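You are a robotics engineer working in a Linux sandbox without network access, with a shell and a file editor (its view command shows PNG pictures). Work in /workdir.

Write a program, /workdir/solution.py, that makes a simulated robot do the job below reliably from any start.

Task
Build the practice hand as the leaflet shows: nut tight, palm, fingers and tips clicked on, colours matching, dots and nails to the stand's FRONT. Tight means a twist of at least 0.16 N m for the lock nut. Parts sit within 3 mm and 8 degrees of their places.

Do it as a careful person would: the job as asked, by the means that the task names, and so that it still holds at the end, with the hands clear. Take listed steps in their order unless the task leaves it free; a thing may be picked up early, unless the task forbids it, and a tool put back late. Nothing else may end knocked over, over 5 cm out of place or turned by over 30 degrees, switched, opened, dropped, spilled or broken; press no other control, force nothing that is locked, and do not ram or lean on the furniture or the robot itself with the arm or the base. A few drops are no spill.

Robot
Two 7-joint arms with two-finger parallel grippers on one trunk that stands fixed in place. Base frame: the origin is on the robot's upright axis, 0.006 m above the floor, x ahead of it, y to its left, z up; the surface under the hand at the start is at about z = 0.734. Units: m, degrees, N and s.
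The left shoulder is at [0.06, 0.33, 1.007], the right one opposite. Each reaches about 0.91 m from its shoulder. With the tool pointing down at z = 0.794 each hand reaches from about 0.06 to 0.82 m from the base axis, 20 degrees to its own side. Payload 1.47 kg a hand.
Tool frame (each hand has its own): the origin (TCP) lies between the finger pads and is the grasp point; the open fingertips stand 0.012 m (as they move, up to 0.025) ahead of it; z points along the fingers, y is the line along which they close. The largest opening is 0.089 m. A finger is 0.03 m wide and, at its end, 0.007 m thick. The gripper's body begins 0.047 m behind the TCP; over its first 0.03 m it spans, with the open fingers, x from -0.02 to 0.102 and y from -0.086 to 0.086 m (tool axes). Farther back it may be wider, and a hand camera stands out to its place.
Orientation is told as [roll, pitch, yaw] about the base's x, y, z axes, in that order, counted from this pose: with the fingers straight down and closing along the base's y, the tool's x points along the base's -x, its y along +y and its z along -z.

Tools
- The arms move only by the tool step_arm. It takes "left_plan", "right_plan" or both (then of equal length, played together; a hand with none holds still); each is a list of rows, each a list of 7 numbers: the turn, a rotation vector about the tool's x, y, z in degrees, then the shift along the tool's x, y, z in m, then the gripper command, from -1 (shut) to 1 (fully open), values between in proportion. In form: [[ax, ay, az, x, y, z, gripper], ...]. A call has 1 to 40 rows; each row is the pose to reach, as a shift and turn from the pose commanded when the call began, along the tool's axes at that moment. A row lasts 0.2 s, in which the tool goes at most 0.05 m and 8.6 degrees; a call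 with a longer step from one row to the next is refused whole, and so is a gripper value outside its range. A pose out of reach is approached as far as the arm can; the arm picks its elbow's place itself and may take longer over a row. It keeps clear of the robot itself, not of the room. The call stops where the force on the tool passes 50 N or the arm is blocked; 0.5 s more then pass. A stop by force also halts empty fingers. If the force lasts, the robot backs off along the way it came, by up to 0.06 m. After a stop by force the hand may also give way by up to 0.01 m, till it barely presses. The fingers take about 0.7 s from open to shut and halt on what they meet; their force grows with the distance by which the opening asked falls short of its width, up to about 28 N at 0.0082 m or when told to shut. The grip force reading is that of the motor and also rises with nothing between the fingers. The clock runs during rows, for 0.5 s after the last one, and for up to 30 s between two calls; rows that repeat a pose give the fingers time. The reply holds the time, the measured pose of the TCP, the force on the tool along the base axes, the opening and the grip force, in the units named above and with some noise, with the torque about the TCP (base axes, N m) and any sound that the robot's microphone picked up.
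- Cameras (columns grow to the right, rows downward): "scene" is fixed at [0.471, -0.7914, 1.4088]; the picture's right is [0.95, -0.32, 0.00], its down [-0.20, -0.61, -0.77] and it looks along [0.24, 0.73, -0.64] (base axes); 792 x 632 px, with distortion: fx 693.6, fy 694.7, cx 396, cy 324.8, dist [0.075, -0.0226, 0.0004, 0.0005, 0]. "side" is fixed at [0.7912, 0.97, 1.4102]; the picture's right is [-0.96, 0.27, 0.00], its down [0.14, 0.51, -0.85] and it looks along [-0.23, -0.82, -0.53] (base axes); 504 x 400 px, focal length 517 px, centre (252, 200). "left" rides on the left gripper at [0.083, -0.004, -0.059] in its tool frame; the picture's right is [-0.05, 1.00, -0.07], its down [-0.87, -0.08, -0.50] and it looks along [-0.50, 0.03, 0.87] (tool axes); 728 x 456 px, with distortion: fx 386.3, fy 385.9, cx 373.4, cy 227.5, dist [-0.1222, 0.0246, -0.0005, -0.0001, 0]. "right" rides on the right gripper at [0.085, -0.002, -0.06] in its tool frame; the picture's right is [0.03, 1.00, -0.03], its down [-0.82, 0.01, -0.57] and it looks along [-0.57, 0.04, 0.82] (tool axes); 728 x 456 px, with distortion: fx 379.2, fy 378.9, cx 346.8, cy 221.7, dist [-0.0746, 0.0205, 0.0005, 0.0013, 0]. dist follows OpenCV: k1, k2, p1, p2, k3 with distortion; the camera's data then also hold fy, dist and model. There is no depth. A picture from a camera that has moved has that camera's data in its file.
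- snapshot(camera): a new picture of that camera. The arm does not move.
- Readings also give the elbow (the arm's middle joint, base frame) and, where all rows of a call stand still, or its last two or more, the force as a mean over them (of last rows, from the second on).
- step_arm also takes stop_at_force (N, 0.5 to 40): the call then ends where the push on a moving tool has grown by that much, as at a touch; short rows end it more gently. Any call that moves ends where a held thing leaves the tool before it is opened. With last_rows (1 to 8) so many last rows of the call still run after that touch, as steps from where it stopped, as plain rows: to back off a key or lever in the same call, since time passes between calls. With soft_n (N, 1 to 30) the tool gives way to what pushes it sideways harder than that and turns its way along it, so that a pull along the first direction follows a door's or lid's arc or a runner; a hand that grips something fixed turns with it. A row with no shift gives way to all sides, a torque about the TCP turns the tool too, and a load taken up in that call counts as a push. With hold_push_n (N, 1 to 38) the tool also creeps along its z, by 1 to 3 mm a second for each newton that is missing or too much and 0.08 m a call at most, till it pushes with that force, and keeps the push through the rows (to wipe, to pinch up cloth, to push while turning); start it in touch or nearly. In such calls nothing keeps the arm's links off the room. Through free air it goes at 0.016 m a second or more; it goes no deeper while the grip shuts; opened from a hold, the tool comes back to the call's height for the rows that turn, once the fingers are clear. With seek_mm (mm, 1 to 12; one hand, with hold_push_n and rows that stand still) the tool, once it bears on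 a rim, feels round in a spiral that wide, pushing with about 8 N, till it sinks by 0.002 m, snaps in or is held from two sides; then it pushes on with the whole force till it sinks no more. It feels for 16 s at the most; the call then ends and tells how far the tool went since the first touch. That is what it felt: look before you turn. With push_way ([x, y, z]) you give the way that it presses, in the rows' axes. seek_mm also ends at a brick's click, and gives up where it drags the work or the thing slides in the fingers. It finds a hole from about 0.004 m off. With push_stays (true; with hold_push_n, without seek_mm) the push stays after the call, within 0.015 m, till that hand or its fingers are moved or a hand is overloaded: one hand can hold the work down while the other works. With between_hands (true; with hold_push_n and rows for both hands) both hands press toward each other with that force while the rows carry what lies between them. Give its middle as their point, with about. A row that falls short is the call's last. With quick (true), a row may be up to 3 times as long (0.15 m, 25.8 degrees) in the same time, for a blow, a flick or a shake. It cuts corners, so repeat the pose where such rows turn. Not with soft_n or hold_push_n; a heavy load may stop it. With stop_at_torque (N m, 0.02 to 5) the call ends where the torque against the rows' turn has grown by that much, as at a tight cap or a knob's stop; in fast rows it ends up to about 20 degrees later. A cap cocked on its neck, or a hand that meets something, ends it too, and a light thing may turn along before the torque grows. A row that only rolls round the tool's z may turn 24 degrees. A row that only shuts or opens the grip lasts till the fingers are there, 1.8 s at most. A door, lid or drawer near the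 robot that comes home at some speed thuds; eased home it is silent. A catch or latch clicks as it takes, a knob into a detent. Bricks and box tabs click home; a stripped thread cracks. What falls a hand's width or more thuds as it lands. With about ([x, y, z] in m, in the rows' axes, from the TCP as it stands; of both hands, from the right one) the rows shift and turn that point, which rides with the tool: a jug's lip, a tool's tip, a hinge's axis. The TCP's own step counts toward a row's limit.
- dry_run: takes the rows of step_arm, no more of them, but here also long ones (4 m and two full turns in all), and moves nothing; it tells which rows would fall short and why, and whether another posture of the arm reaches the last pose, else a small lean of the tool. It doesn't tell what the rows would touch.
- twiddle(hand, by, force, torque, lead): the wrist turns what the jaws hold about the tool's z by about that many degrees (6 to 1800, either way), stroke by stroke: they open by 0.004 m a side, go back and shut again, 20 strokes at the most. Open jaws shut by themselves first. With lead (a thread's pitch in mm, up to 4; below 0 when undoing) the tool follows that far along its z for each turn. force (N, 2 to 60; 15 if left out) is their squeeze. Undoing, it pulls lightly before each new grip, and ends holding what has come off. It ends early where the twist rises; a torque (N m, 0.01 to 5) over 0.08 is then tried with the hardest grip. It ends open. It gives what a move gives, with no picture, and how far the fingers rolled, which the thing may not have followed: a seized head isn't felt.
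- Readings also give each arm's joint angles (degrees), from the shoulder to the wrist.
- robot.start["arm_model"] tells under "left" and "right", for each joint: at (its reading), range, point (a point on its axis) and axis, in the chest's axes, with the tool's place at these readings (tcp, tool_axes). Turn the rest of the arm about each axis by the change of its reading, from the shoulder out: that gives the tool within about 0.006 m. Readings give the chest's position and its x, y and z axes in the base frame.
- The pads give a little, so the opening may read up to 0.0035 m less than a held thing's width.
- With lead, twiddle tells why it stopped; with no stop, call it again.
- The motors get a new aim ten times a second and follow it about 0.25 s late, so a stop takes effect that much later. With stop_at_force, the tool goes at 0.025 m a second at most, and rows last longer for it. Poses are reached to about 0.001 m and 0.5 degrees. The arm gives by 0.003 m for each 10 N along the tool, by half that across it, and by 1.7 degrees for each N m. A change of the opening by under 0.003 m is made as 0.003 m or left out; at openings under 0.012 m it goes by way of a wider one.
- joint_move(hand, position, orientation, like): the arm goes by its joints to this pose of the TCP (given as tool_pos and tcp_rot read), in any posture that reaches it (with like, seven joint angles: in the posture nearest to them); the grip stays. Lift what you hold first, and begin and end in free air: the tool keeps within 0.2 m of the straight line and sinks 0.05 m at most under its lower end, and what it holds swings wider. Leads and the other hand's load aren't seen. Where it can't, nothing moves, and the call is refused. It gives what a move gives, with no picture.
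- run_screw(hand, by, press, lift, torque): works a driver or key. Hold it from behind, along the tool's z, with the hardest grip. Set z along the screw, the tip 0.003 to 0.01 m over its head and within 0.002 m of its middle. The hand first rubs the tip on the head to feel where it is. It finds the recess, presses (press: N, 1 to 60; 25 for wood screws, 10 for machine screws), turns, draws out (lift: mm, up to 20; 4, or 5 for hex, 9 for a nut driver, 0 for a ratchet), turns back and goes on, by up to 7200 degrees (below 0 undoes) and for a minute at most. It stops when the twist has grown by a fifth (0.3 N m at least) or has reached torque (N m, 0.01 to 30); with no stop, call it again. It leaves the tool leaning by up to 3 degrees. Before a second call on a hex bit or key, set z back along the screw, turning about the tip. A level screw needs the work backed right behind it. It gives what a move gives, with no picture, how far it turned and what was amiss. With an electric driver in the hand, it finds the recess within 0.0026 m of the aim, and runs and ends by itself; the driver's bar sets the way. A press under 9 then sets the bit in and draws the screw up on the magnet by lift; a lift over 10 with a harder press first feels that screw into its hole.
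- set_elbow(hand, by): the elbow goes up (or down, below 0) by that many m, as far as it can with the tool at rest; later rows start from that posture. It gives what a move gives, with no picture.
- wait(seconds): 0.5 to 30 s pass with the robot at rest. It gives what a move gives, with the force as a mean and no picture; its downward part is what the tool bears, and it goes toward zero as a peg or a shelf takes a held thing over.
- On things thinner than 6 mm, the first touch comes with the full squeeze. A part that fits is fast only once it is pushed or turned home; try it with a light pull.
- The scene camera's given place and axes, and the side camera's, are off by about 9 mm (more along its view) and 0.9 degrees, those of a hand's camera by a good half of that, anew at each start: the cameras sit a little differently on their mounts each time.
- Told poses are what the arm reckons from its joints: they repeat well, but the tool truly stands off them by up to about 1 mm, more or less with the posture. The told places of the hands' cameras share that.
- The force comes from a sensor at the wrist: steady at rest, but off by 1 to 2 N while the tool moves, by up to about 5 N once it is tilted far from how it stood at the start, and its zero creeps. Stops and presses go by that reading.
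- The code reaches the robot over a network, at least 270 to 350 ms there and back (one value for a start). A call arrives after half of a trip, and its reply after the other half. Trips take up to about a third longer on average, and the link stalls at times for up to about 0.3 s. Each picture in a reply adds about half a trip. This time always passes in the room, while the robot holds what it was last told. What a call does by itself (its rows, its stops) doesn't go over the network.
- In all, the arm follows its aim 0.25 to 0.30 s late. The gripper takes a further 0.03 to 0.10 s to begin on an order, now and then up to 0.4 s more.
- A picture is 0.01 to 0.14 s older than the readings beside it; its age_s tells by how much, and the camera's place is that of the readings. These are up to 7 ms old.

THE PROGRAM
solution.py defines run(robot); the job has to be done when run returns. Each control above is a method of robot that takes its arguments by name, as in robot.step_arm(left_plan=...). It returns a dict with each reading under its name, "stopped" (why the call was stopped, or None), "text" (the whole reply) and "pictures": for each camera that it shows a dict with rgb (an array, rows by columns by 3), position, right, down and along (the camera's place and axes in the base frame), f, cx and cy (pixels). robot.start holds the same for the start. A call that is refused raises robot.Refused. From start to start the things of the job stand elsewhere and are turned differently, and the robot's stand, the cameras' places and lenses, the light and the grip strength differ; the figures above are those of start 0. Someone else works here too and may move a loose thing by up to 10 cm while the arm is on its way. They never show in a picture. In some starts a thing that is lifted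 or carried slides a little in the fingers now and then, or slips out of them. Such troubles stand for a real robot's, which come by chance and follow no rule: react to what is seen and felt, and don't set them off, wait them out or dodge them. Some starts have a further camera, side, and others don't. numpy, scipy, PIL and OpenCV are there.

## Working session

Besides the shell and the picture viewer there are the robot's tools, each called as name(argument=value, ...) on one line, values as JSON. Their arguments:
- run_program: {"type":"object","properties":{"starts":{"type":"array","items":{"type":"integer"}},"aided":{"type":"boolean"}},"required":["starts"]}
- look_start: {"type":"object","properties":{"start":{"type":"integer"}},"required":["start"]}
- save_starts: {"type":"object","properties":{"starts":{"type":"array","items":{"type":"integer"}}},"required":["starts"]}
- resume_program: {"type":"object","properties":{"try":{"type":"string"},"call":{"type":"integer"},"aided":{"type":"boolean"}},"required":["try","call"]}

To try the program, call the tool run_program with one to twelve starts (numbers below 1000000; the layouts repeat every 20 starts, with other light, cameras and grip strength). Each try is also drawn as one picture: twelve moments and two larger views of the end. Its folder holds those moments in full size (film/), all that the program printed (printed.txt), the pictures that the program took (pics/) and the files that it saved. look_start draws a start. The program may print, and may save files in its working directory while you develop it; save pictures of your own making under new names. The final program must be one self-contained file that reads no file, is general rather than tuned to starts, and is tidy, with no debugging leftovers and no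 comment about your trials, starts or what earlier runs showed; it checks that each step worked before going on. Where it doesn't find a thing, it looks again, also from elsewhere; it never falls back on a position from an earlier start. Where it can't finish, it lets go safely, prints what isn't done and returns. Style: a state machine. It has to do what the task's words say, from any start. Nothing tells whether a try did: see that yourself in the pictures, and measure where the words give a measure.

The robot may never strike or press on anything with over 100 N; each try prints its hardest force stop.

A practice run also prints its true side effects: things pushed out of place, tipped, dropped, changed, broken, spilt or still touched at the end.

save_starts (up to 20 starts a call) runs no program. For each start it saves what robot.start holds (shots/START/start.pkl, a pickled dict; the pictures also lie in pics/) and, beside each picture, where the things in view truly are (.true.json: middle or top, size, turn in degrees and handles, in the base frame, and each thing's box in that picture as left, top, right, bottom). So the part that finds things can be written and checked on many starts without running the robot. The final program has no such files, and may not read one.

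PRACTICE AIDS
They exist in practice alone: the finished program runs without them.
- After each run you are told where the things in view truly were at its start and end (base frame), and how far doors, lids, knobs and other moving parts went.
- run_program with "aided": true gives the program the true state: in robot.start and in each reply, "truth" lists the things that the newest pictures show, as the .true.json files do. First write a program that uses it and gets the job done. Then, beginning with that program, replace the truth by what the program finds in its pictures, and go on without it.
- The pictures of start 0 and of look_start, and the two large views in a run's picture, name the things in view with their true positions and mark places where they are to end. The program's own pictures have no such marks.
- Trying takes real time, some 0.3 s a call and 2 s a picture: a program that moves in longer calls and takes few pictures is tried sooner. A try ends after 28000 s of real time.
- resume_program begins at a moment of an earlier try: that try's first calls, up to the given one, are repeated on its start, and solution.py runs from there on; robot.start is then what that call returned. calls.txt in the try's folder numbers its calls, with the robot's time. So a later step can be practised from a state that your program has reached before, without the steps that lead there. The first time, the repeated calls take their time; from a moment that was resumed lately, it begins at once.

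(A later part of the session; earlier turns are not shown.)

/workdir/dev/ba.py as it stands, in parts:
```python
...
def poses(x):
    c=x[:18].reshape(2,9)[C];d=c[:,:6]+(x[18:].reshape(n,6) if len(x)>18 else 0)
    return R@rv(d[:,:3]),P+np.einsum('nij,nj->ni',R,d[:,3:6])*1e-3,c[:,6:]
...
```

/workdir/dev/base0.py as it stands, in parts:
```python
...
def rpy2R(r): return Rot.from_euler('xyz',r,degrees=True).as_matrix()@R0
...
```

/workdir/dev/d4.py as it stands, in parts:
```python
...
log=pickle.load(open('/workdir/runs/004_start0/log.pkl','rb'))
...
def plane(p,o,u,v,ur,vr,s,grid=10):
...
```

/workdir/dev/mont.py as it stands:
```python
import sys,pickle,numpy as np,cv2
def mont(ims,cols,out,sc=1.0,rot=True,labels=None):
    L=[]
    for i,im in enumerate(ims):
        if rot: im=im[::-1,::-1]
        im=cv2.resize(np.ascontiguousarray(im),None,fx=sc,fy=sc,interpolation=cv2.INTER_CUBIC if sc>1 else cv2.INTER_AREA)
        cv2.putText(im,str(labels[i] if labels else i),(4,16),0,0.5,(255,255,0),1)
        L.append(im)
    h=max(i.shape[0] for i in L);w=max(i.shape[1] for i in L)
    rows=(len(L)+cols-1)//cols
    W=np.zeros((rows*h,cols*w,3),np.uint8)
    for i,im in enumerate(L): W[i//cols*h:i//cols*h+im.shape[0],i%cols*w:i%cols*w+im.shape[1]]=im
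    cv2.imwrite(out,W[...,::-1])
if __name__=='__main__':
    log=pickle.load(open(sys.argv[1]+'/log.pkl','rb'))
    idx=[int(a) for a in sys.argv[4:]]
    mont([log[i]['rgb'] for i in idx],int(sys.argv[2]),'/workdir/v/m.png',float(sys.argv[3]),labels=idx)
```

View /workdir/v/m.png

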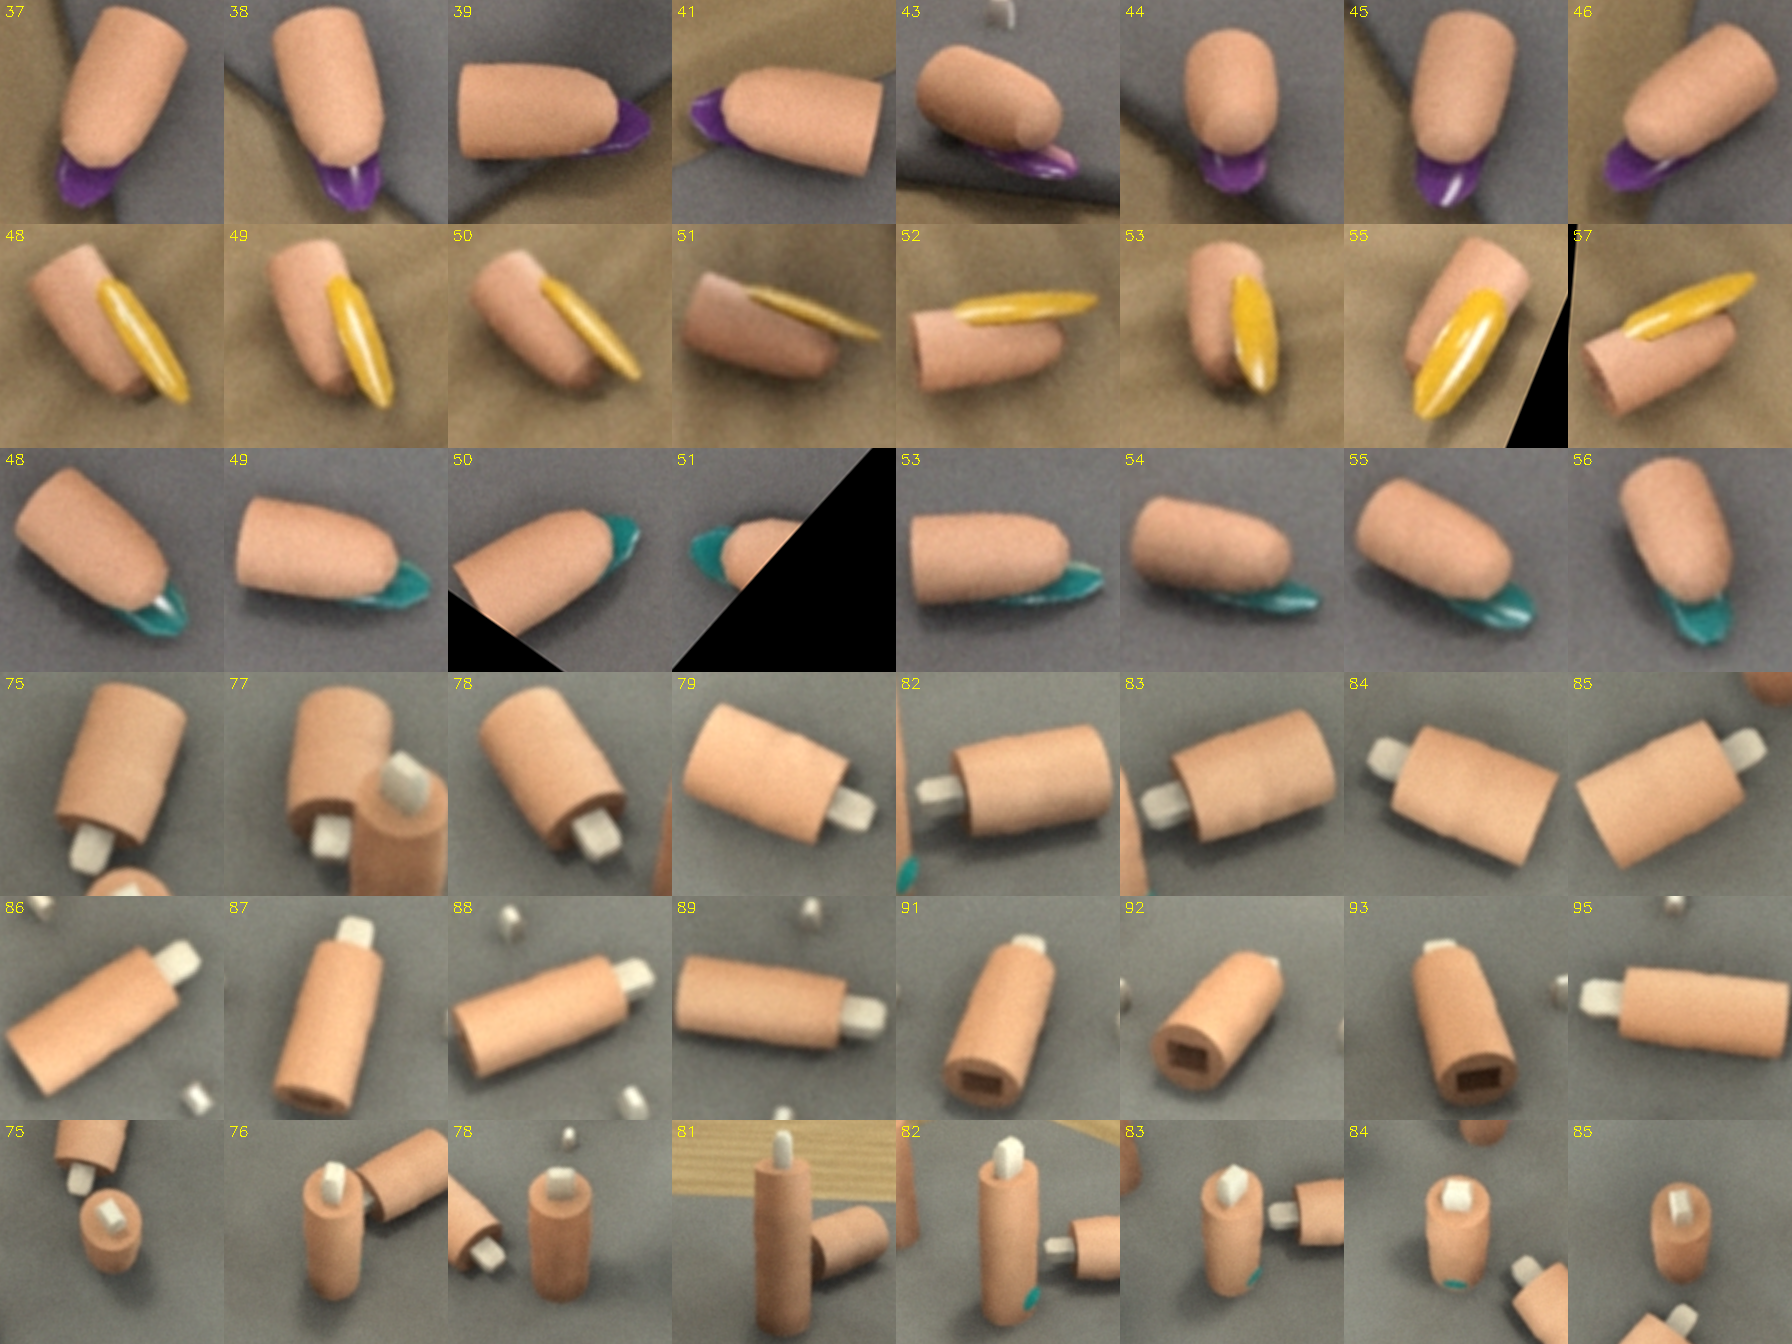

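```bash
cd /workdir/dev && python3 - <<'E'
from d4 import *
ims=[]
def g(im): return (255*(im/255.)**0.6).astype(np.uint8)
for i,ax,off in [(3,0,0),(11,1,-0.014),(14,1,-0.014),(13,1,-0.014)]:
    p=log[i];R=rpy2R(p['read']['left_tcp_rot']);o=np.array(p['read']['left_tool_pos'])+R[:,0]*off
    ims.append(g(plane(p,o,R[:,2],R[:,ax],(-280,30),(-90,110),3)))
mont(ims,2,'../v/m.png',rot=False)
ims=[]
for i,ax,off in [(3,0,0),(0,0,1),(11,1,-0.015),(12,1,-0.015),(13,1,-0.015),(14,1,-0.015)]:
    p=log[i];R=rpy2R(p['read']['left_tcp_rot']);o=np.array(p['read']['left_tool_pos'])
    o=o+(R[:,0]*off if ax else np.array([0,-0.007-0.0444*off,0]))
    ims.append(g(plane(p,o,R[:,2],R[:,ax],(-60,30),(-30,70),6.5,5)))
mont(ims,3,'../v/m2.png',rot=False)
E
```

```text
(no output)
```

View /workdir/v/m.png

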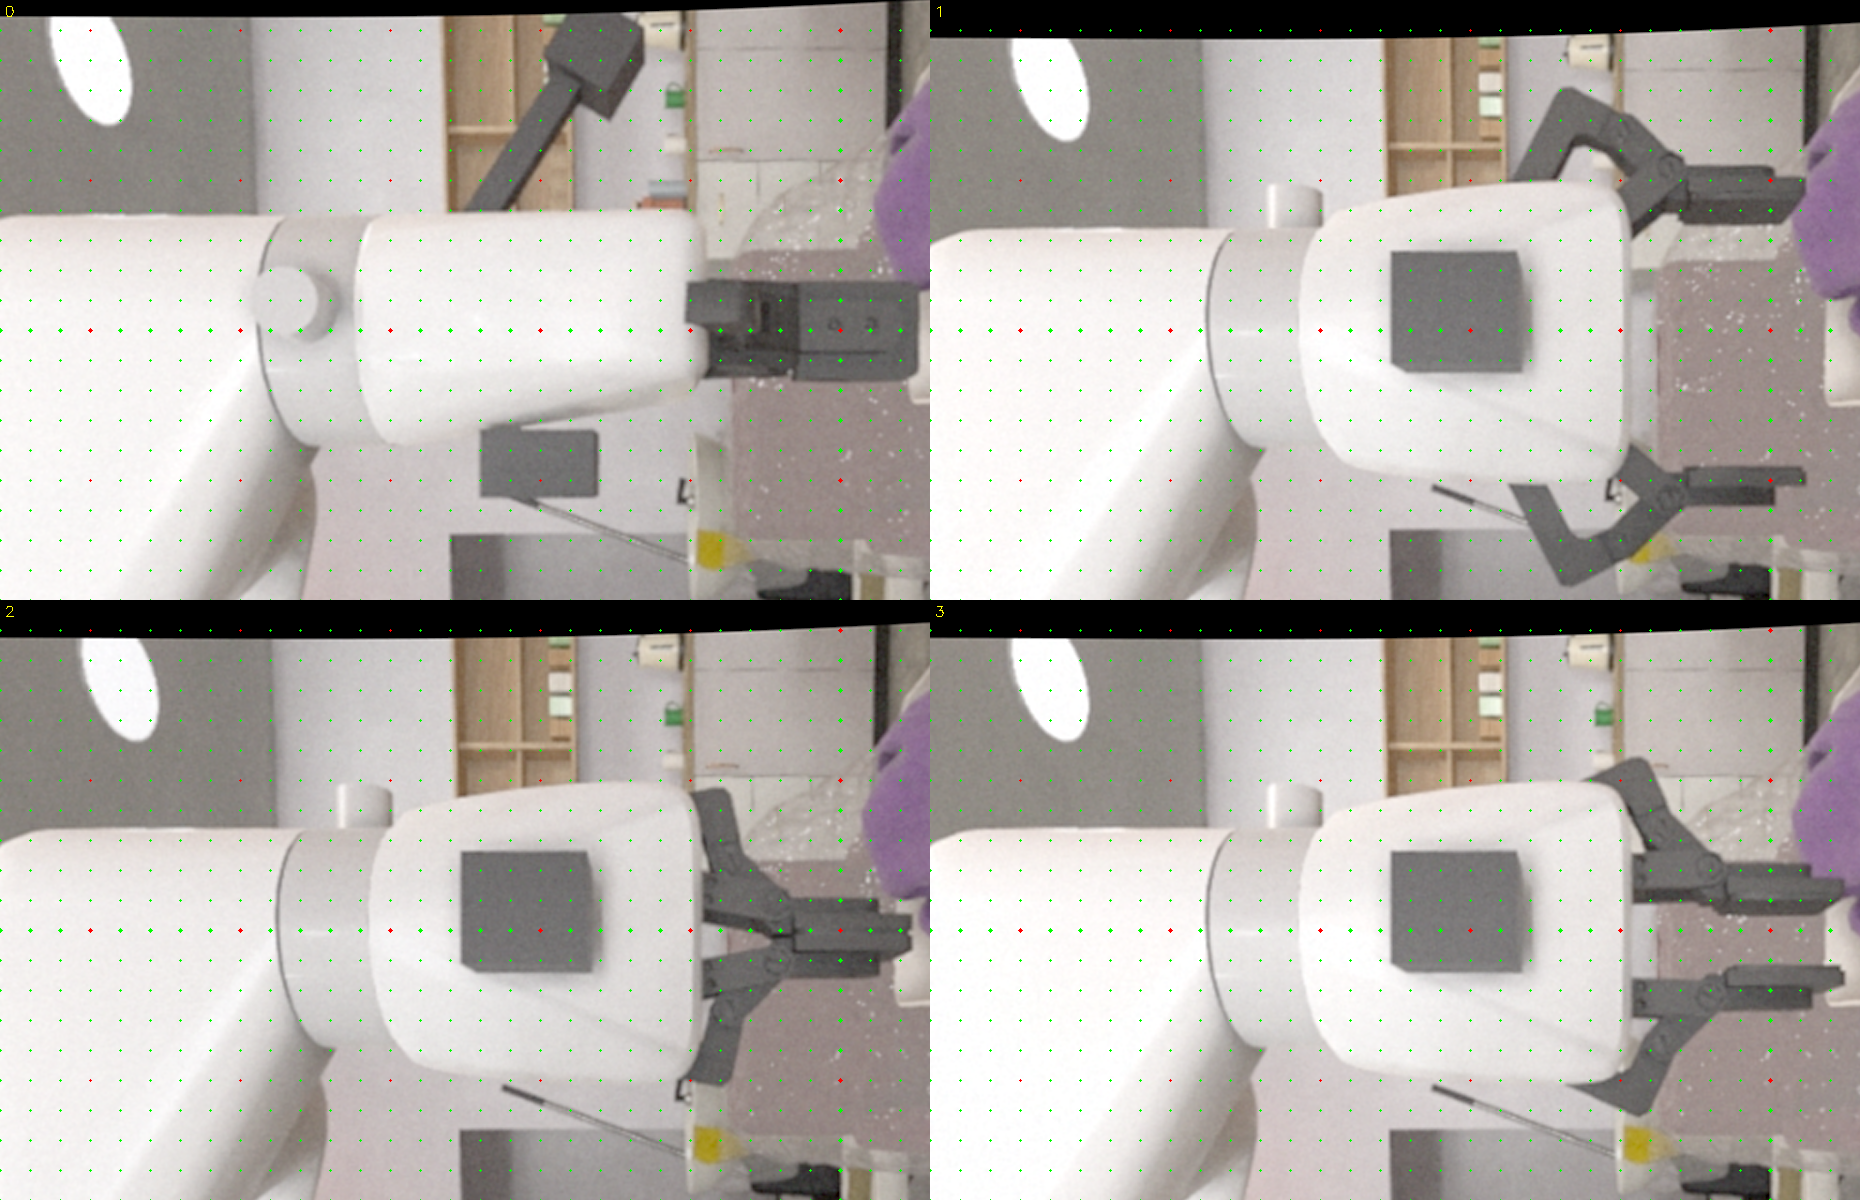

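View /workdir/v/m2.png

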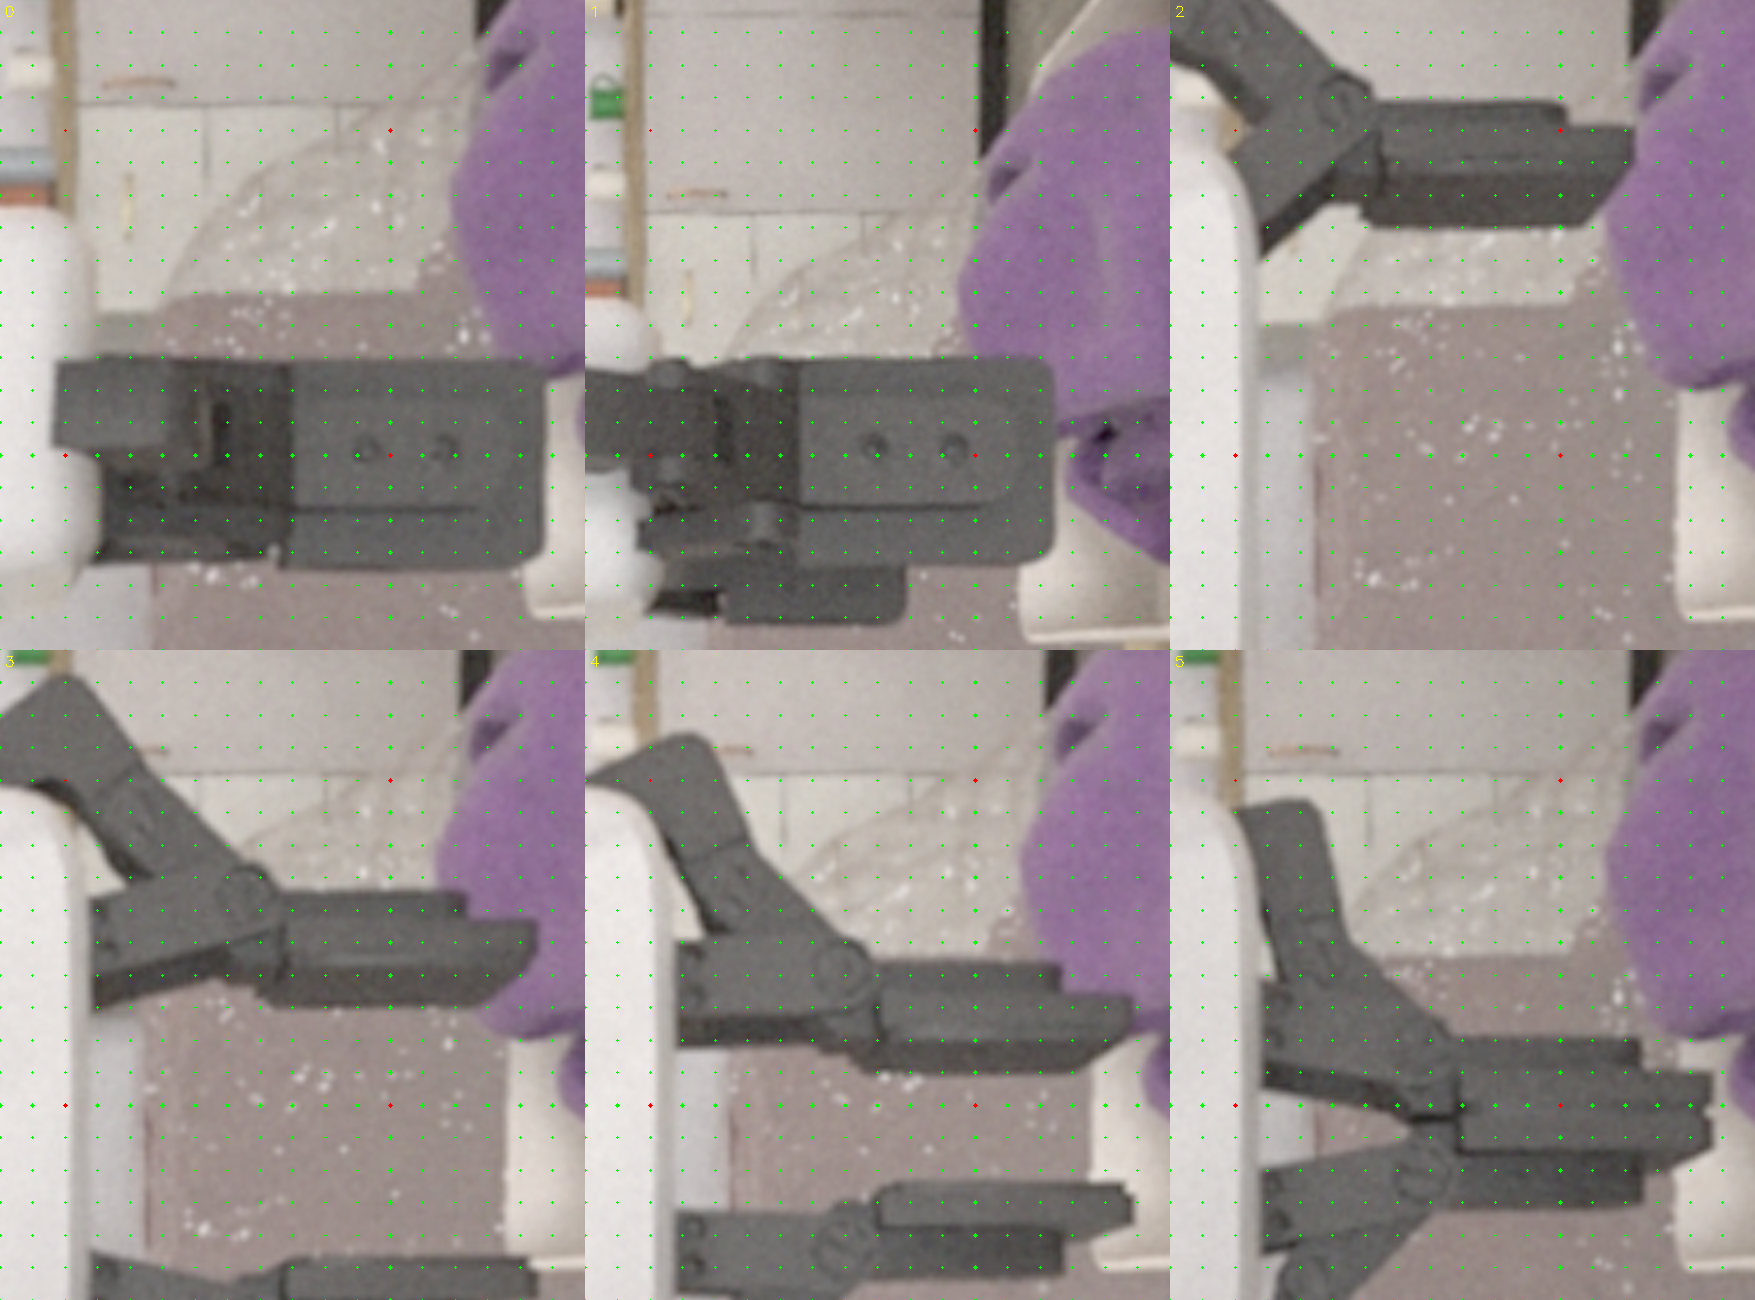

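```bash
mkdir -p /workdir/src && cd /workdir/src && cat > a_geometry.py <<'E'
"""Builds the practice hand: collar, sleeve, lock nut, palm, five fingers, five tips.

The parts are found by fitting their shapes to the hand cameras' pictures, grasps are planned
against what was seen, and each step is checked before the next begins.
Lengths are in mm and angles in degrees; a pose is a 4 x 4 matrix.
"""
import itertools
from dataclasses import dataclass, field
from enum import Enum, auto
from functools import cached_property, lru_cache

import cv2
import numpy as np
from scipy import ndimage
from scipy.optimize import least_squares
from scipy.spatial import ConvexHull
from scipy.spatial.transform import Rotation

X, Y, Z = np.eye(3)
WORLD = np.eye(4)
HANDS = ("left", "right")
OTHER = {"left": "right", "right": "left"}


# ---------------------------------------------------------------- geometry

def norm(v):
    return np.linalg.norm(v, axis=-1)


def unit(v):
    v = np.asarray(v, float)
    return v / np.maximum(norm(v), 1e-12)[..., None]


def wrap(angle):
    return (angle + 180) % 360 - 180


def heading(v):
    return np.degrees(np.arctan2(v[1], v[0]))


def angle_between(a, b):
    return np.degrees(np.arccos(np.clip(unit(a) @ unit(b), -1, 1)))


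def rot(axis, angle):
    """Rotation matrices about the x (0), y (1) or z (2) axis."""
    a = np.radians(np.asarray(angle, float))
    i, j = (axis + 1) % 3, (axis + 2) % 3
    R = np.zeros(a.shape + (3, 3))
    R[..., axis, axis] = 1
    R[..., i, i] = R[..., j, j] = np.cos(a)
    R[..., j, i] = np.sin(a)
    R[..., i, j] = -R[..., j, i]
    return R


def turn(vector):
    return Rotation.from_rotvec(vector, degrees=True).as_matrix()


def turn_of(T):
    return Rotation.from_matrix(T[..., :3, :3]).as_rotvec(degrees=True)


def turn_onto(a, b):
    """The smallest rotation that takes direction a to direction b."""
    return turn(unit(np.cross(a, b)) * angle_between(a, b))


def pose(R=WORLD[:3, :3], p=(0, 0, 0)):
    T = np.zeros(np.shape(R)[:-2] + (4, 4))
    T[..., :3, :3], T[..., :3, 3], T[..., 3, 3] = R, p, 1
    return T


def shift(v):
    return pose(p=v)


def inv(T):
    return pose(T[:3, :3].T, -T[:3, 3] @ T[:3, :3])


def apply(T, points):
    return np.asarray(points) @ T[:3, :3].T + T[:3, 3]


def about(R, point):
    """The rotation R about a point, as a pose."""
    return pose(R, point - R @ point)


def frame(z, x):
    """Axes with the given z, and x as near to the given one as it can be."""
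    z = unit(z)
    y = unit(np.cross(z, x))
    return np.stack([np.cross(y, z), y, z], 1)


def apart(A, B):
    """The distance and the angle between two poses."""
    return norm(A[:3, 3] - B[:3, 3]), norm(turn_of(inv(A) @ B))


def blend(A, B, share):
    D = inv(A) @ B
    return A @ pose(turn(turn_of(D) * share), D[:3, 3] * share)


E
cat > b_solids.py <<'E'
# ---------------------------------------------------------------- shapes

def ring(a, b, z, n=24, power=2.0, x=0.0):
    """A level superellipse with half axes a and b."""
    t = np.arange(n) * 2 * np.pi / n
    c, s = np.cos(t), np.sin(t)
    return np.c_[x + a * np.sign(c) * abs(c) ** (2 / power),
                 b * np.sign(s) * abs(s) ** (2 / power), np.full(n, z)]


def box(xs, ys, zs):
    return np.array(list(itertools.product(xs, ys, zs)), float)


class Solid:
    """A convex body of one colour."""

    def __init__(self, colour, *corners):
        self.colour = colour
        self.corners = np.vstack(corners)
        self.middle = (self.corners.min(0) + self.corners.max(0)) / 2
        self.radius = norm(self.corners - self.middle).max()

    @cached_property
    def hull(self):
        return ConvexHull(self.corners)

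    @cached_property
    def planes(self):
        return np.unique(self.hull.equations.round(5), axis=0)

    def distance(self, points):
        """A lower bound of the points' distance; negative inside."""
        return (points @ self.planes[:, :3].T + self.planes[:, 3]).max(-1)

    def crossed(self, points, eye, margin, behind=False):
        """Whether the sight lines to the points (with behind: also past them) meet the body."""
        way = unit(eye - points)
        hit = norm(np.cross(self.middle - points, way)) < self.radius + margin
        if hit.any():
            height = points[hit] @ self.planes[:, :3].T + self.planes[:, 3] - margin
            slope = way[hit] @ self.planes[:, :3].T + 1e-9
            t = -height / slope
            enter = np.where(slope < 0, t, -np.inf).max(1)
            leave = np.minimum(np.where(slope > 0, t, np.inf).min(1), norm(eye - points[hit]))
            hit[hit] = leave > (enter if behind else np.maximum(enter, 0))
        return hit

    def surface(self, spacing):
        """Points spread over the surface, and their normals."""
        a, b, c = self.corners[self.hull.simplices].transpose(1, 0, 2)
        area = np.cumsum(norm(np.cross(b - a, c - a)) / 2)
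        k = np.arange(int(area[-1] / spacing ** 2) + 12) + 0.5
        face = np.searchsorted(area, k / len(k) * area[-1])
        u, v = np.sqrt(k * 0.7548777 % 1)[:, None], (k * 0.5698403 % 1)[:, None]
        points = (1 - u) * a[face] + u * (1 - v) * b[face] + u * v * c[face]
        return points, self.hull.equations[face, :3]


class Mark:
    """A flat patch on a body (dot, hole, face), seen where the view is steep enough."""

    def __init__(self, colour, corners, normal, steep=0.35):
        self.colour, self.corners, self.normal, self.steep = colour, corners, normal, steep
        self.middle = corners.mean(0)


class Shape:
    """A thing made of solids and marks. Its z runs up from its foot and its front is -y."""

    def __init__(self, solids, marks=()):
        self.solids, self.marks = list(solids), list(marks)
        self.corners = np.vstack([s.corners for s in self.solids])
        self.middle = (self.corners.min(0) + self.corners.max(0)) / 2
        self.radius = norm(self.corners - self.middle).max()
        self.height = self.corners[:, 2].max()

    @cached_property
    def cloud(self):
        return np.vstack([self.corners] + [s.surface(3.5)[0] for s in self.solids])

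    def distance(self, points, within=30.0):
        """The least distance of the points from the shape, if it is under within."""
        least = within
        for solid in self.solids:
            near = points[norm(points - solid.middle) < solid.radius + least]
            if len(near):
                least = min(least, solid.distance(near).min())
        return least


E
cat > e_view.py <<'E'
# ---------------------------------------------------------------- pictures

class View:
    """One picture with its camera."""

    def __init__(self, picture):
        self.rgb = np.ascontiguousarray(picture["rgb"], np.uint8)
        self.size = np.array(self.rgb.shape[1::-1])
        self.focal = np.array([picture["f"], picture.get("fy", picture["f"])])
        self.centre = np.array([picture["cx"], picture["cy"]]) - 0.5
        self.dist = np.array(picture.get("dist", np.zeros(5)), float)
        axes = np.c_[picture["right"], picture["down"], picture["along"]]
        self.told = pose(Rotation.from_matrix(axes).as_matrix(), np.array(picture["position"]) * 1e3)
        self.pose = self.told
        self.grey = np.full(3, 110.0)
        self.blockers = []

    def project(self, points, base=WORLD):
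        c = apply(inv(self.pose) @ base, points)
        depth = np.maximum(c[..., 2], 1.0)
        x, y = np.clip(c[..., 0] / depth, -2.5, 2.5), np.clip(c[..., 1] / depth, -2.5, 2.5)
        k1, k2, p1, p2, k3 = self.dist
        r = np.minimum(x * x + y * y, 2.5)
        gain = 1 + r * (k1 + r * (k2 + r * k3)) + 2 * (p1 * y + p2 * x)
        return np.stack([x * gain + p2 * r, y * gain + p1 * r], -1) * self.focal + self.centre

    def rays(self, pixels):
        """The directions of pixels, in the camera's axes."""
        flat = ((np.asarray(pixels, float) - self.centre) / self.focal).reshape(-1, 1, 2)
        flat = cv2.undistortPointsIter(flat, np.eye(3), self.dist, None, None, (3, 30, 1e-8))
        return unit(np.c_[flat[:, 0], np.ones(len(flat))])

    def inside(self, pixels, border=3):
        return ((pixels > border) & (pixels < self.size - 1 - border)).all(-1)

    def shows(self, points, others=(), margin=1.0):
        """Which of the points are in the picture and behind no gripper or other thing."""
        shown = self.inside(self.project(points))
        eye, middle = self.pose[:3, 3], points.mean(0)
        spread = norm(points - middle).max() + margin
        for shape, T in (*self.blockers, *others):
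            back = inv(T)
            here, at, local = apply(back, eye), apply(back, middle), apply(back, points)
            way = unit(at - here)
            for solid in shape.solids:
                off = solid.middle - here
                if off @ off - (off @ way) ** 2 < (solid.radius + spread) ** 2:
                    shown &= ~solid.crossed(local, here, margin)
        return shown

    @cached_property
    def smooth(self):
        """The picture, denoised and scaled so that the board's grey is 1."""
        return cv2.GaussianBlur((self.rgb / self.grey).astype(np.float32), (0, 0), 0.7)

    def sample(self, pixels):
        flat = pixels.astype(np.float32).reshape(len(pixels), -1, 2)
        colours = cv2.remap(self.smooth, flat, None, cv2.INTER_LINEAR, borderMode=cv2.BORDER_REPLICATE)
        return colours.reshape(pixels.shape[:-1] + (3,))


E
cd ../dev && cat > shapefit.py <<'E'
exec(open('../src/a_geometry.py').read());exec(open('../src/b_solids.py').read());exec(open('../src/e_view.py').read())
import pickle,sys,json
from mont import mont
np.set_printoptions(precision=2,suppress=True,linewidth=170)
log=pickle.load(open('/workdir/runs/004_start0/log.pkl','rb'))
cal,R1,P1=pickle.load(open('/workdir/dev/ba4.pkl','rb'))
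VS=[]
for i,p in enumerate(log):
    v=View(p);j=max(i-14,0);v.pose=pose(R1[j],P1[j]*1e3);v.cam=p['cam'];VS.append(v)
masks={h:cv2.dilate((np.percentile([p['rgb'].max(2) for p in log[14:] if p['cam']==h],80,axis=0)<85).astype(np.uint8),np.ones((15,15)))==0 for h in HANDS}
def contour(shape,T,view,sp=2.5,mask=True):
    eye=apply(inv(T),view.pose[:3,3]);out=[];o=0
    for pc in shape.solids+shape.marks:
        n=len(pc.corners);o+=n
        mk=isinstance(pc,Mark)
        if pc.colour is None or mk and unit(eye-pc.middle)@pc.normal<pc.steep: continue
        uv=view.project(pc.corners,T);h=cv2.convexHull(uv.astype(np.float32),returnPoints=False)[:,0];g=np.roll(h,-1)
        e=uv[g]-uv[h];L=norm(e);c=np.r_[0,np.cumsum(L)];m=int(min(c[-1]/sp,200))+1
        s=(np.arange(m)+.5)/m*c[-1];k=np.searchsorted(c,s)-1;t=(s-c[k])/np.maximum(L[k],1e-9)
        P=pc.corners[h[k]]*(1-t[:,None])+pc.corners[g[k]]*t[:,None];N=unit(e[k][:,::-1]*[1,-1])
        u=view.project(P,T);ok=view.inside(u,6)
        if mask: ok[ok]=masks[view.cam][u[ok,1].astype(int),u[ok,0].astype(int)]
        for q in shape.solids:
            if q is pc or (mk and q.distance(pc.middle)<0.3): continue
            ok&=~q.crossed(P,eye,0.3 if not mk else -0.3,behind=q.colour==pc.colour)
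        out.append(np.c_[h[k]+o-n,g[k]+o-n,t,N,u][ok])
    return np.vstack(out)
MIX=np.array([[.33,.33,.33],[1,-1,0],[.5,.5,-1]]).T
def measure(view,u,N,L):
    s=np.arange(-L-1.5,L+1.6,.5);tang=N[:,::-1]*[1,-1]
    pr=sum(view.sample(u[:,None]+tang[:,None]*a+N[:,None]*s[:,None]) for a in(-1,0,1))/3@MIX
    g=norm(pr[:,4:]-pr[:,:-4]);s=s[2:-2]
    pk=(g[:,1:-1]>=g[:,:-2])&(g[:,1:-1]>g[:,2:]);sc=pk*g[:,1:-1]*np.exp(-.5*(s[1:-1]/L*1.3)**2);k=sc.argmax(1)+1;r=np.arange(len(k))
    a,b,c=g[r,k-1],g[r,k],g[r,k+1]
    return s[k]+.25*np.clip((a-c)/np.minimum(a-2*b+c,-1e-9),-1,1),np.clip((b-.04)/.15,0,1)*(sc.max(1)>0)
allv=lambda sh:np.vstack([p.corners for p in sh.solids+sh.marks])
def fitshape(build,par,items,Ls=(8,6,5,4,3,3,2,2,2,2),sig=1.0,mask=True,psig=None):
    # items: [T, views, pose sigmas, key]
    keys=list(par);x0=np.array([par[k] for k in keys],float);x=x0.copy();n=len(x)
    S=np.array([(psig or {}).get(k,sig) for k in keys])
    for it,L in enumerate(Ls):
        rows=[];rs=[];ws=[]
        for ii,itm in enumerate(items):
            T,views,ps,key=itm
            B=lambda x:build(dict(zip(keys,x)),key)
            sh=B(x);V=allv(sh);dV=[allv(B(x+np.eye(n)[k]*.01)) for k in range(n)];m=apply(T,sh.middle)
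            dT=[about(turn(d[:3]),m)@shift(d[3:])@T for d in np.eye(6)*.01]
            for v in views:
                c=contour(sh,T,v,mask=mask)
                if len(c)<5: continue
                i,j,t,N,u=c[:,0].astype(int),c[:,1].astype(int),c[:,2:3],c[:,3:5],c[:,5:]
                r,w=measure(v,u,N,L);f=lambda V,T:((v.project(V[i]*(1-t)+V[j]*t,T)-u)*N).sum(1)
                f0=f(V,T);J=np.zeros((len(r),n+6*len(items)))
                for k in range(n): J[:,k]=(f(dV[k],T)-f0)/.01
                for k in range(6): J[:,n+6*ii+k]=(f(V,dT[k])-f0)/.01
                rows.append(J);rs.append(r);ws.append(w)
        J=np.vstack(rows);r=np.concatenate(rs);w=np.concatenate(ws)
        pr=np.r_[1/(S*(0.02 if it<2 else 1))**2,np.concatenate([1/np.array(i[2],float)**2 for i in items])];d=np.zeros(len(pr))
        for _ in range(4):
            W=w/(1+((r-J@d)/(L/4))**2)
            d=np.linalg.solve((J.T*W)@J+np.diag(pr),(J.T*W)@r-pr*np.r_[(x-x0)*(it>=2),np.zeros(6*len(items))])
        x+=d[:n]
        for ii,itm in enumerate(items):
            e=d[n+6*ii:n+6*ii+6];itm[0]=about(turn(e[:3]),apply(itm[0],build(dict(zip(keys,x)),itm[3]).middle))@shift(e[3:])@itm[0]
    par=dict(zip(keys,map(float,x.round(2))));print(par,'med',np.median(abs(r[w>.3])).round(2),len(r))
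    for T,_,_,key in items: print('  ',key,T[:3,3],'mid',apply(T,build(par,key).middle),'yaw %.1f'%heading(T[:3,0]),'up in part',(T[2,:3]*100))
    return par
def show(sh,T,v,px=300,mask=True):
    c=contour(sh,T,v,3,mask);u=v.project(sh.corners,T);m=(u.min(0)+u.max(0))/2;s=px/((u.max(0)-u.min(0)).max()+10)
    im=cv2.warpAffine(v.rgb,np.array([[s,0,px/2-s*m[0]],[0,s,px/2-s*m[1]]]),(px,px),flags=cv2.INTER_CUBIC)
    for q in (c[:,5:]-m)*s+px/2: cv2.circle(im,(int(q[0]*16),int(q[1]*16)),12,(0,255,0),-1,cv2.LINE_AA,4)
    return im
def peg(x,z,h,a,b,c=2,d=.8,col='white'): return Solid(col,box((x-a,x+a),(-b,b),(z,z+h-c)),box((x-a+d,x+a-d),(d-b,b-d),(z+h,)))
def dot(col,x,y,z,r): return Mark(col,ring(r,r,0,16)[:,[0,2,1]]+[x,y,z],-Y)
FREE=[30]*3+[30]*3;UP=[1e-3,1e-3,30,30,30,1e-3];ROUND=[1e-3,1e-3,1e-3,30,30,1e-3]
def near(c,d=270): return [v for v in VS[15:] if norm(v.pose[:3,3]-c)<d and v.inside(v.project(np.array(c,float)),30)]
E
cat > sf1.py <<'E'
exec(open('shapefit.py').read())
ims=[]
def board(p,k):
    return Shape([Solid('grey',box((-p['L'],p['L']),(p['y0'],p['y1']),(-p['t'],0)))])
def stand(p,k):
    return Shape([Solid('black',ring(p['r'],p['r'],0,48),ring(p['r1'],p['r1'],p['h1'],48),ring(p['r2'],p['r2'],p['h2'],48)),Solid('steel',ring(p['rr'],p['rr'],18,16),ring(p['rr'],p['rr'],p['ht'],16)),peg(0,88,p['th'],p['ta'],p['tb'],col='steel')])
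it=[[pose(rot(2,-94),[695,15,742]),near([695,15,760],330),[1e-3,1e-3,1e-3,9,9,9],0]]
p=fitshape(stand,dict(r=62,r1=62,h1=12,r2=56,h2=18,rr=5.5,ht=88,th=20,ta=4.7,tb=2.7),it,sig=2);zb=it[0][0][2,3]
ims+=[show(stand(p,0),it[0][0],VS[i]) for i in(28,32,71)]
def finger(p,k):
    a,b,l=p['a'+k],p['b'+k],p['l'+k];t=p['t']
    return Shape([Solid('skin',ring(a,b,0),ring(a*p['m'],b*p['m'],l*.55),ring(a*t,b*t,l)),peg(0,l,p['ph'],p['pa'],p['pb'],p['pc'],p['pd'])],[dot('c',0,-b+p['dy'],p['dz'],p['dr']),Mark('dark',box((-p['sa'],p['sa']),(-p['sb'],p['sb']),(0,)),-Z,.5)])
par=dict(t=.9,m=.97,ph=9,pa=3.6,pb=2.3,pc=2,pd=.8,dy=0,dz=8,dr=3.5,sa=4.2,sb=2.8);it=[]
for k,(a,b,l,c,yaw,tilt) in dict(T=(21,20,39,[787,272,752],-136,89),I=(18,17,55,[758,341,769],104,0),M=(19,17,64,[755,120,774],-98,0),R=(18,17,58,[754,286,771],0,0),L=(16,15,43,[746,203,749],82,90)).items():
    par.update({'a'+k:a/2,'b'+k:b/2,'l'+k:l-9});T=pose(rot(2,yaw)@rot(0,tilt),c)@shift([0,0,-l/2])
    if not tilt: T[2,3]=zb
    it.append([T,near(c,240),FREE if tilt else UP,k])
p=fitshape(finger,par,it,psig=dict(t=.05,m=.05))
ims+=[show(finger(p,i[3]),i[0],VS[j]) for i,j in zip([it[0],it[2],it[3],it[4],it[2]],(79,91,82,93,87))]
def tip(p,k):
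    a,b=p['a'+k],p['b'+k]
    nail=np.vstack([ring(p['na']*a*np.sin(t),p['nb']*np.sin(t),p['nl']*np.cos(t),12) for t in np.radians([8,30,50,70,90,110,130,150,172])])@rot(0,p['nt']).T+[0,-b*p['ny'],p['nz']]
    return Shape([Solid('skin',ring(a,b,0),ring(a*p['s1'],b*p['s1'],12),ring(a*p['s2'],b*p['s2'],p['z2']),ring(a*p['s3'],b*p['s3'],p['z3']),ring(a*p['s4'],b*p['s4'],p['z4'])),Solid('n',nail)],[Mark('dark',box((-p['sa'],p['sa']),(-p['sb'],p['sb']),(0,)),-Z,.5)])
par=dict(na=.7,nb=1.6,nl=13,nz=20,ny=.95,nt=0,s1=.92,s2=.75,z2=21,s3=.5,z3=24.5,s4=.2,z4=26,sa=4,sb=2.6);it=[]
for k,(a,c,yaw,tilt,roll) in dict(T=(19,[669,-256,751],2,87,0),I=(17,[570,-179,750],153,87,0),M=(17,[560,-105,750],-41,87,0),R=(16,[699,-319,750],20,87,0),L=(15,[710,-444,741],-97,98,135)).items():
    par.update({'a'+k:a/2,'b'+k:a/2*.92});T=pose(rot(2,yaw)@rot(0,tilt)@rot(2,roll),c)@shift([0,.6,-16.5])
    if roll and T[1,1]<0: T=T@pose(rot(2,90))
    it.append([T,near(c,240),FREE,k])
p=fitshape(tip,par,it,psig=dict(na=.1,ny=.1,s1=.1,s2=.1,s3=.1,s4=.1,nt=4),Ls=(9,8,7,6,5,4,3,3,2,2,2,2))
ims+=[show(tip(p,i[3]),i[0],VS[j]) for i,j in zip([it[2],it[3],it[4],it[4]],(39,54,51,55))]
def rnd(p,k):
    if k=='nut': return Shape([Solid('black',ring(p['r'],p['r'],0,N),ring(p['r'],p['r'],p['h'],N))],[Mark('dark',ring(p['hr'],p['hr'],p['h']),Z,.6)])
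    if k=='sleeve': return Shape([Solid('skin',ring(p['a'],p['b'],0,32),ring(p['a1'],p['b1'],p['h'],32))],[Mark('dark',ring(p['hr'],p['hr'],p['h']),Z,.5)])
    return Shape([Solid('brass',ring(p['a'],p['b'],0,32),ring(p['a1'],p['b1'],p['h'],32))],[Mark('dark',ring(p['hr'],p['hr'],p['hz']),Z,.7),Mark('rim',ring(p['ir'],p['ir'],p['h'],32),Z,.5)])
def tilted(c,yaw,t,h): return pose(turn(np.array([np.sin(np.radians(-4)),-np.cos(np.radians(-4)),0])*t)@rot(2,yaw),c)@shift([0,0,-h/2])
N=32
for k,par,T,s,j in [('nut',dict(r=20.5,h=12,hr=6),pose(rot(2,5),[652,278,zb]),UP,(97,102)),('sleeve',dict(a=23,b=23,a1=22,b1=22,h=52,hr=6),tilted([517,-298,764],105,10,52),FREE,(58,60)),('collar',dict(a=27.5,b=27.5,a1=27.5,b1=27.5,h=14,hr=6,hz=4,ir=23.5),tilted([560,197,746],-127,11,14),FREE,(97,99))]:
    it=[[T,near(T[:3,3],280),s,k]];p=fitshape(rnd,par,it);ims+=[show(rnd(p,k),it[0][0],VS[i]) for i in j]
mont(ims,6,'../v/m.png',rot=False)
E
time python3 sf1.py
```

```text
{'r': 61.46, 'r1': 61.63, 'h1': 13.6, 'r2': 58.01, 'h2': 16.96, 'rr': 5.89, 'ht': 87.29, 'th': 18.28, 'ta': 4.78, 'tb': 2.66} med 0.26 8183
   0 [695.71  14.92 743.77] mid [695.71  14.92 796.91] yaw -94.0 up in part [  0.     0.01 100.  ]
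{'t': 0.92, 'm': 1.0, 'ph': 8.99, 'pa': 3.46, 'pb': 2.26, 'pc': 2.13, 'pd': 0.76, 'dy': -0.44, 'dz': 6.47, 'dr': 3.67, 'sa': 4.36, 'sb': 2.89, 'aT': 10.54, 'bT': 9.75, 'lT': 29.87, 'aI': 9.03, 'bI': 8.52, 'lI': 44.29, 'aM': 9.28, 'bM': 8.65, 'lM': 53.26, 'aR': 8.89, 'bR': 8.26, 'lR': 47.3, 'aL': 8.03, 'bL': 7.48, 'lL': 33.94} med 0.29 6543
   T [800.11 257.83 752.02] mid [786.68 271.86 752.33] yaw -136.2 up in part [ 1.5  99.98  1.57]
   I [757.93 341.06 743.77] mid [757.93 341.06 770.41] yaw 99.6 up in part [  0.  -0. 100.]
   M [755.63 119.77 743.77] mid [755.63 119.77 774.9 ] yaw -98.2 up in part [ -0.   0. 100.]
   R [754.35 286.29 743.77] mid [754.35 286.29 771.92] yaw 0.4 up in part [ -0.   0. 100.]
   L [724.37 206.04 749.43] mid [745.64 203.13 749.74] yaw 82.2 up in part [-0.08 99.99  1.45]
{'na': 0.75, 'nb': 1.63, 'nl': 13.48, 'nz': 19.94, 'ny': 0.92, 'nt': -0.8, 's1': 1.0, 's2': 0.89, 'z2': 20.18, 's3': 0.61, 'z3': 25.0, 's4': 0.24, 'z4': 26.93, 'sa': 4.0, 'sb': 2.6, 'aT': 9.76, 'bT': 8.75, 'aI': 8.25, 'bI': 7.64, 'aM': 8.46, 'bM': 7.84, 'aR': 8.15, 'bR': 7.12, 'aL': 7.33, 'bL': 6.64} med 0.37 3781
   T [ 667.61 -239.24  751.58] mid [ 668.76 -255.85  751.41] yaw 4.0 up in part [-0.33 99.98  1.8 ]
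   I [ 562.61 -193.37  749.81] mid [ 570.   -178.45  750.39] yaw 153.6 up in part [-2.52 99.75  6.55]
   M [570.94 -92.32 749.8 ] mid [ 560.14 -104.99  750.09] yaw -40.5 up in part [ 0.42 99.89  4.75]
   R [ 694.2  -303.13  749.51] mid [ 699.78 -318.82  749.61] yaw 19.6 up in part [-3.86 99.86  3.75]
   L [ 725.61 -449.65  743.44] mid [ 710.23 -443.58  741.47] yaw 75.6 up in part [ 72.15 -67.8  -14.08]
{'r': 20.9, 'h': 9.83, 'hr': 6.07} med 0.46 2502
   nut [652.7  277.84 743.77] mid [652.7  277.84 748.68] yaw 4.1 up in part [  0.  -0. 100.]
{'a': 23.55, 'b': 23.19, 'a1': 23.46, 'b1': 23.5, 'h': 52.25, 'hr': 6.32} med 0.29 1220
   sleeve [ 521.96 -298.38  738.25] mid [ 517.34 -298.08  763.96] yaw 105.1 up in part [ -5.78 -16.74  98.42]
{'a': 27.66, 'b': 27.57, 'a1': 28.38, 'b1': 28.23, 'h': 14.49, 'hr': 6.17, 'hz': 6.56, 'ir': 24.25} med 0.37 3485
   collar [561.98 196.63 738.25] mid [560.58 196.74 745.35] yaw -127.1 up in part [-10.68  16.18  98.1 ]
real	0m7.637s
user	0m9.603s
sys	0m0.495s
```

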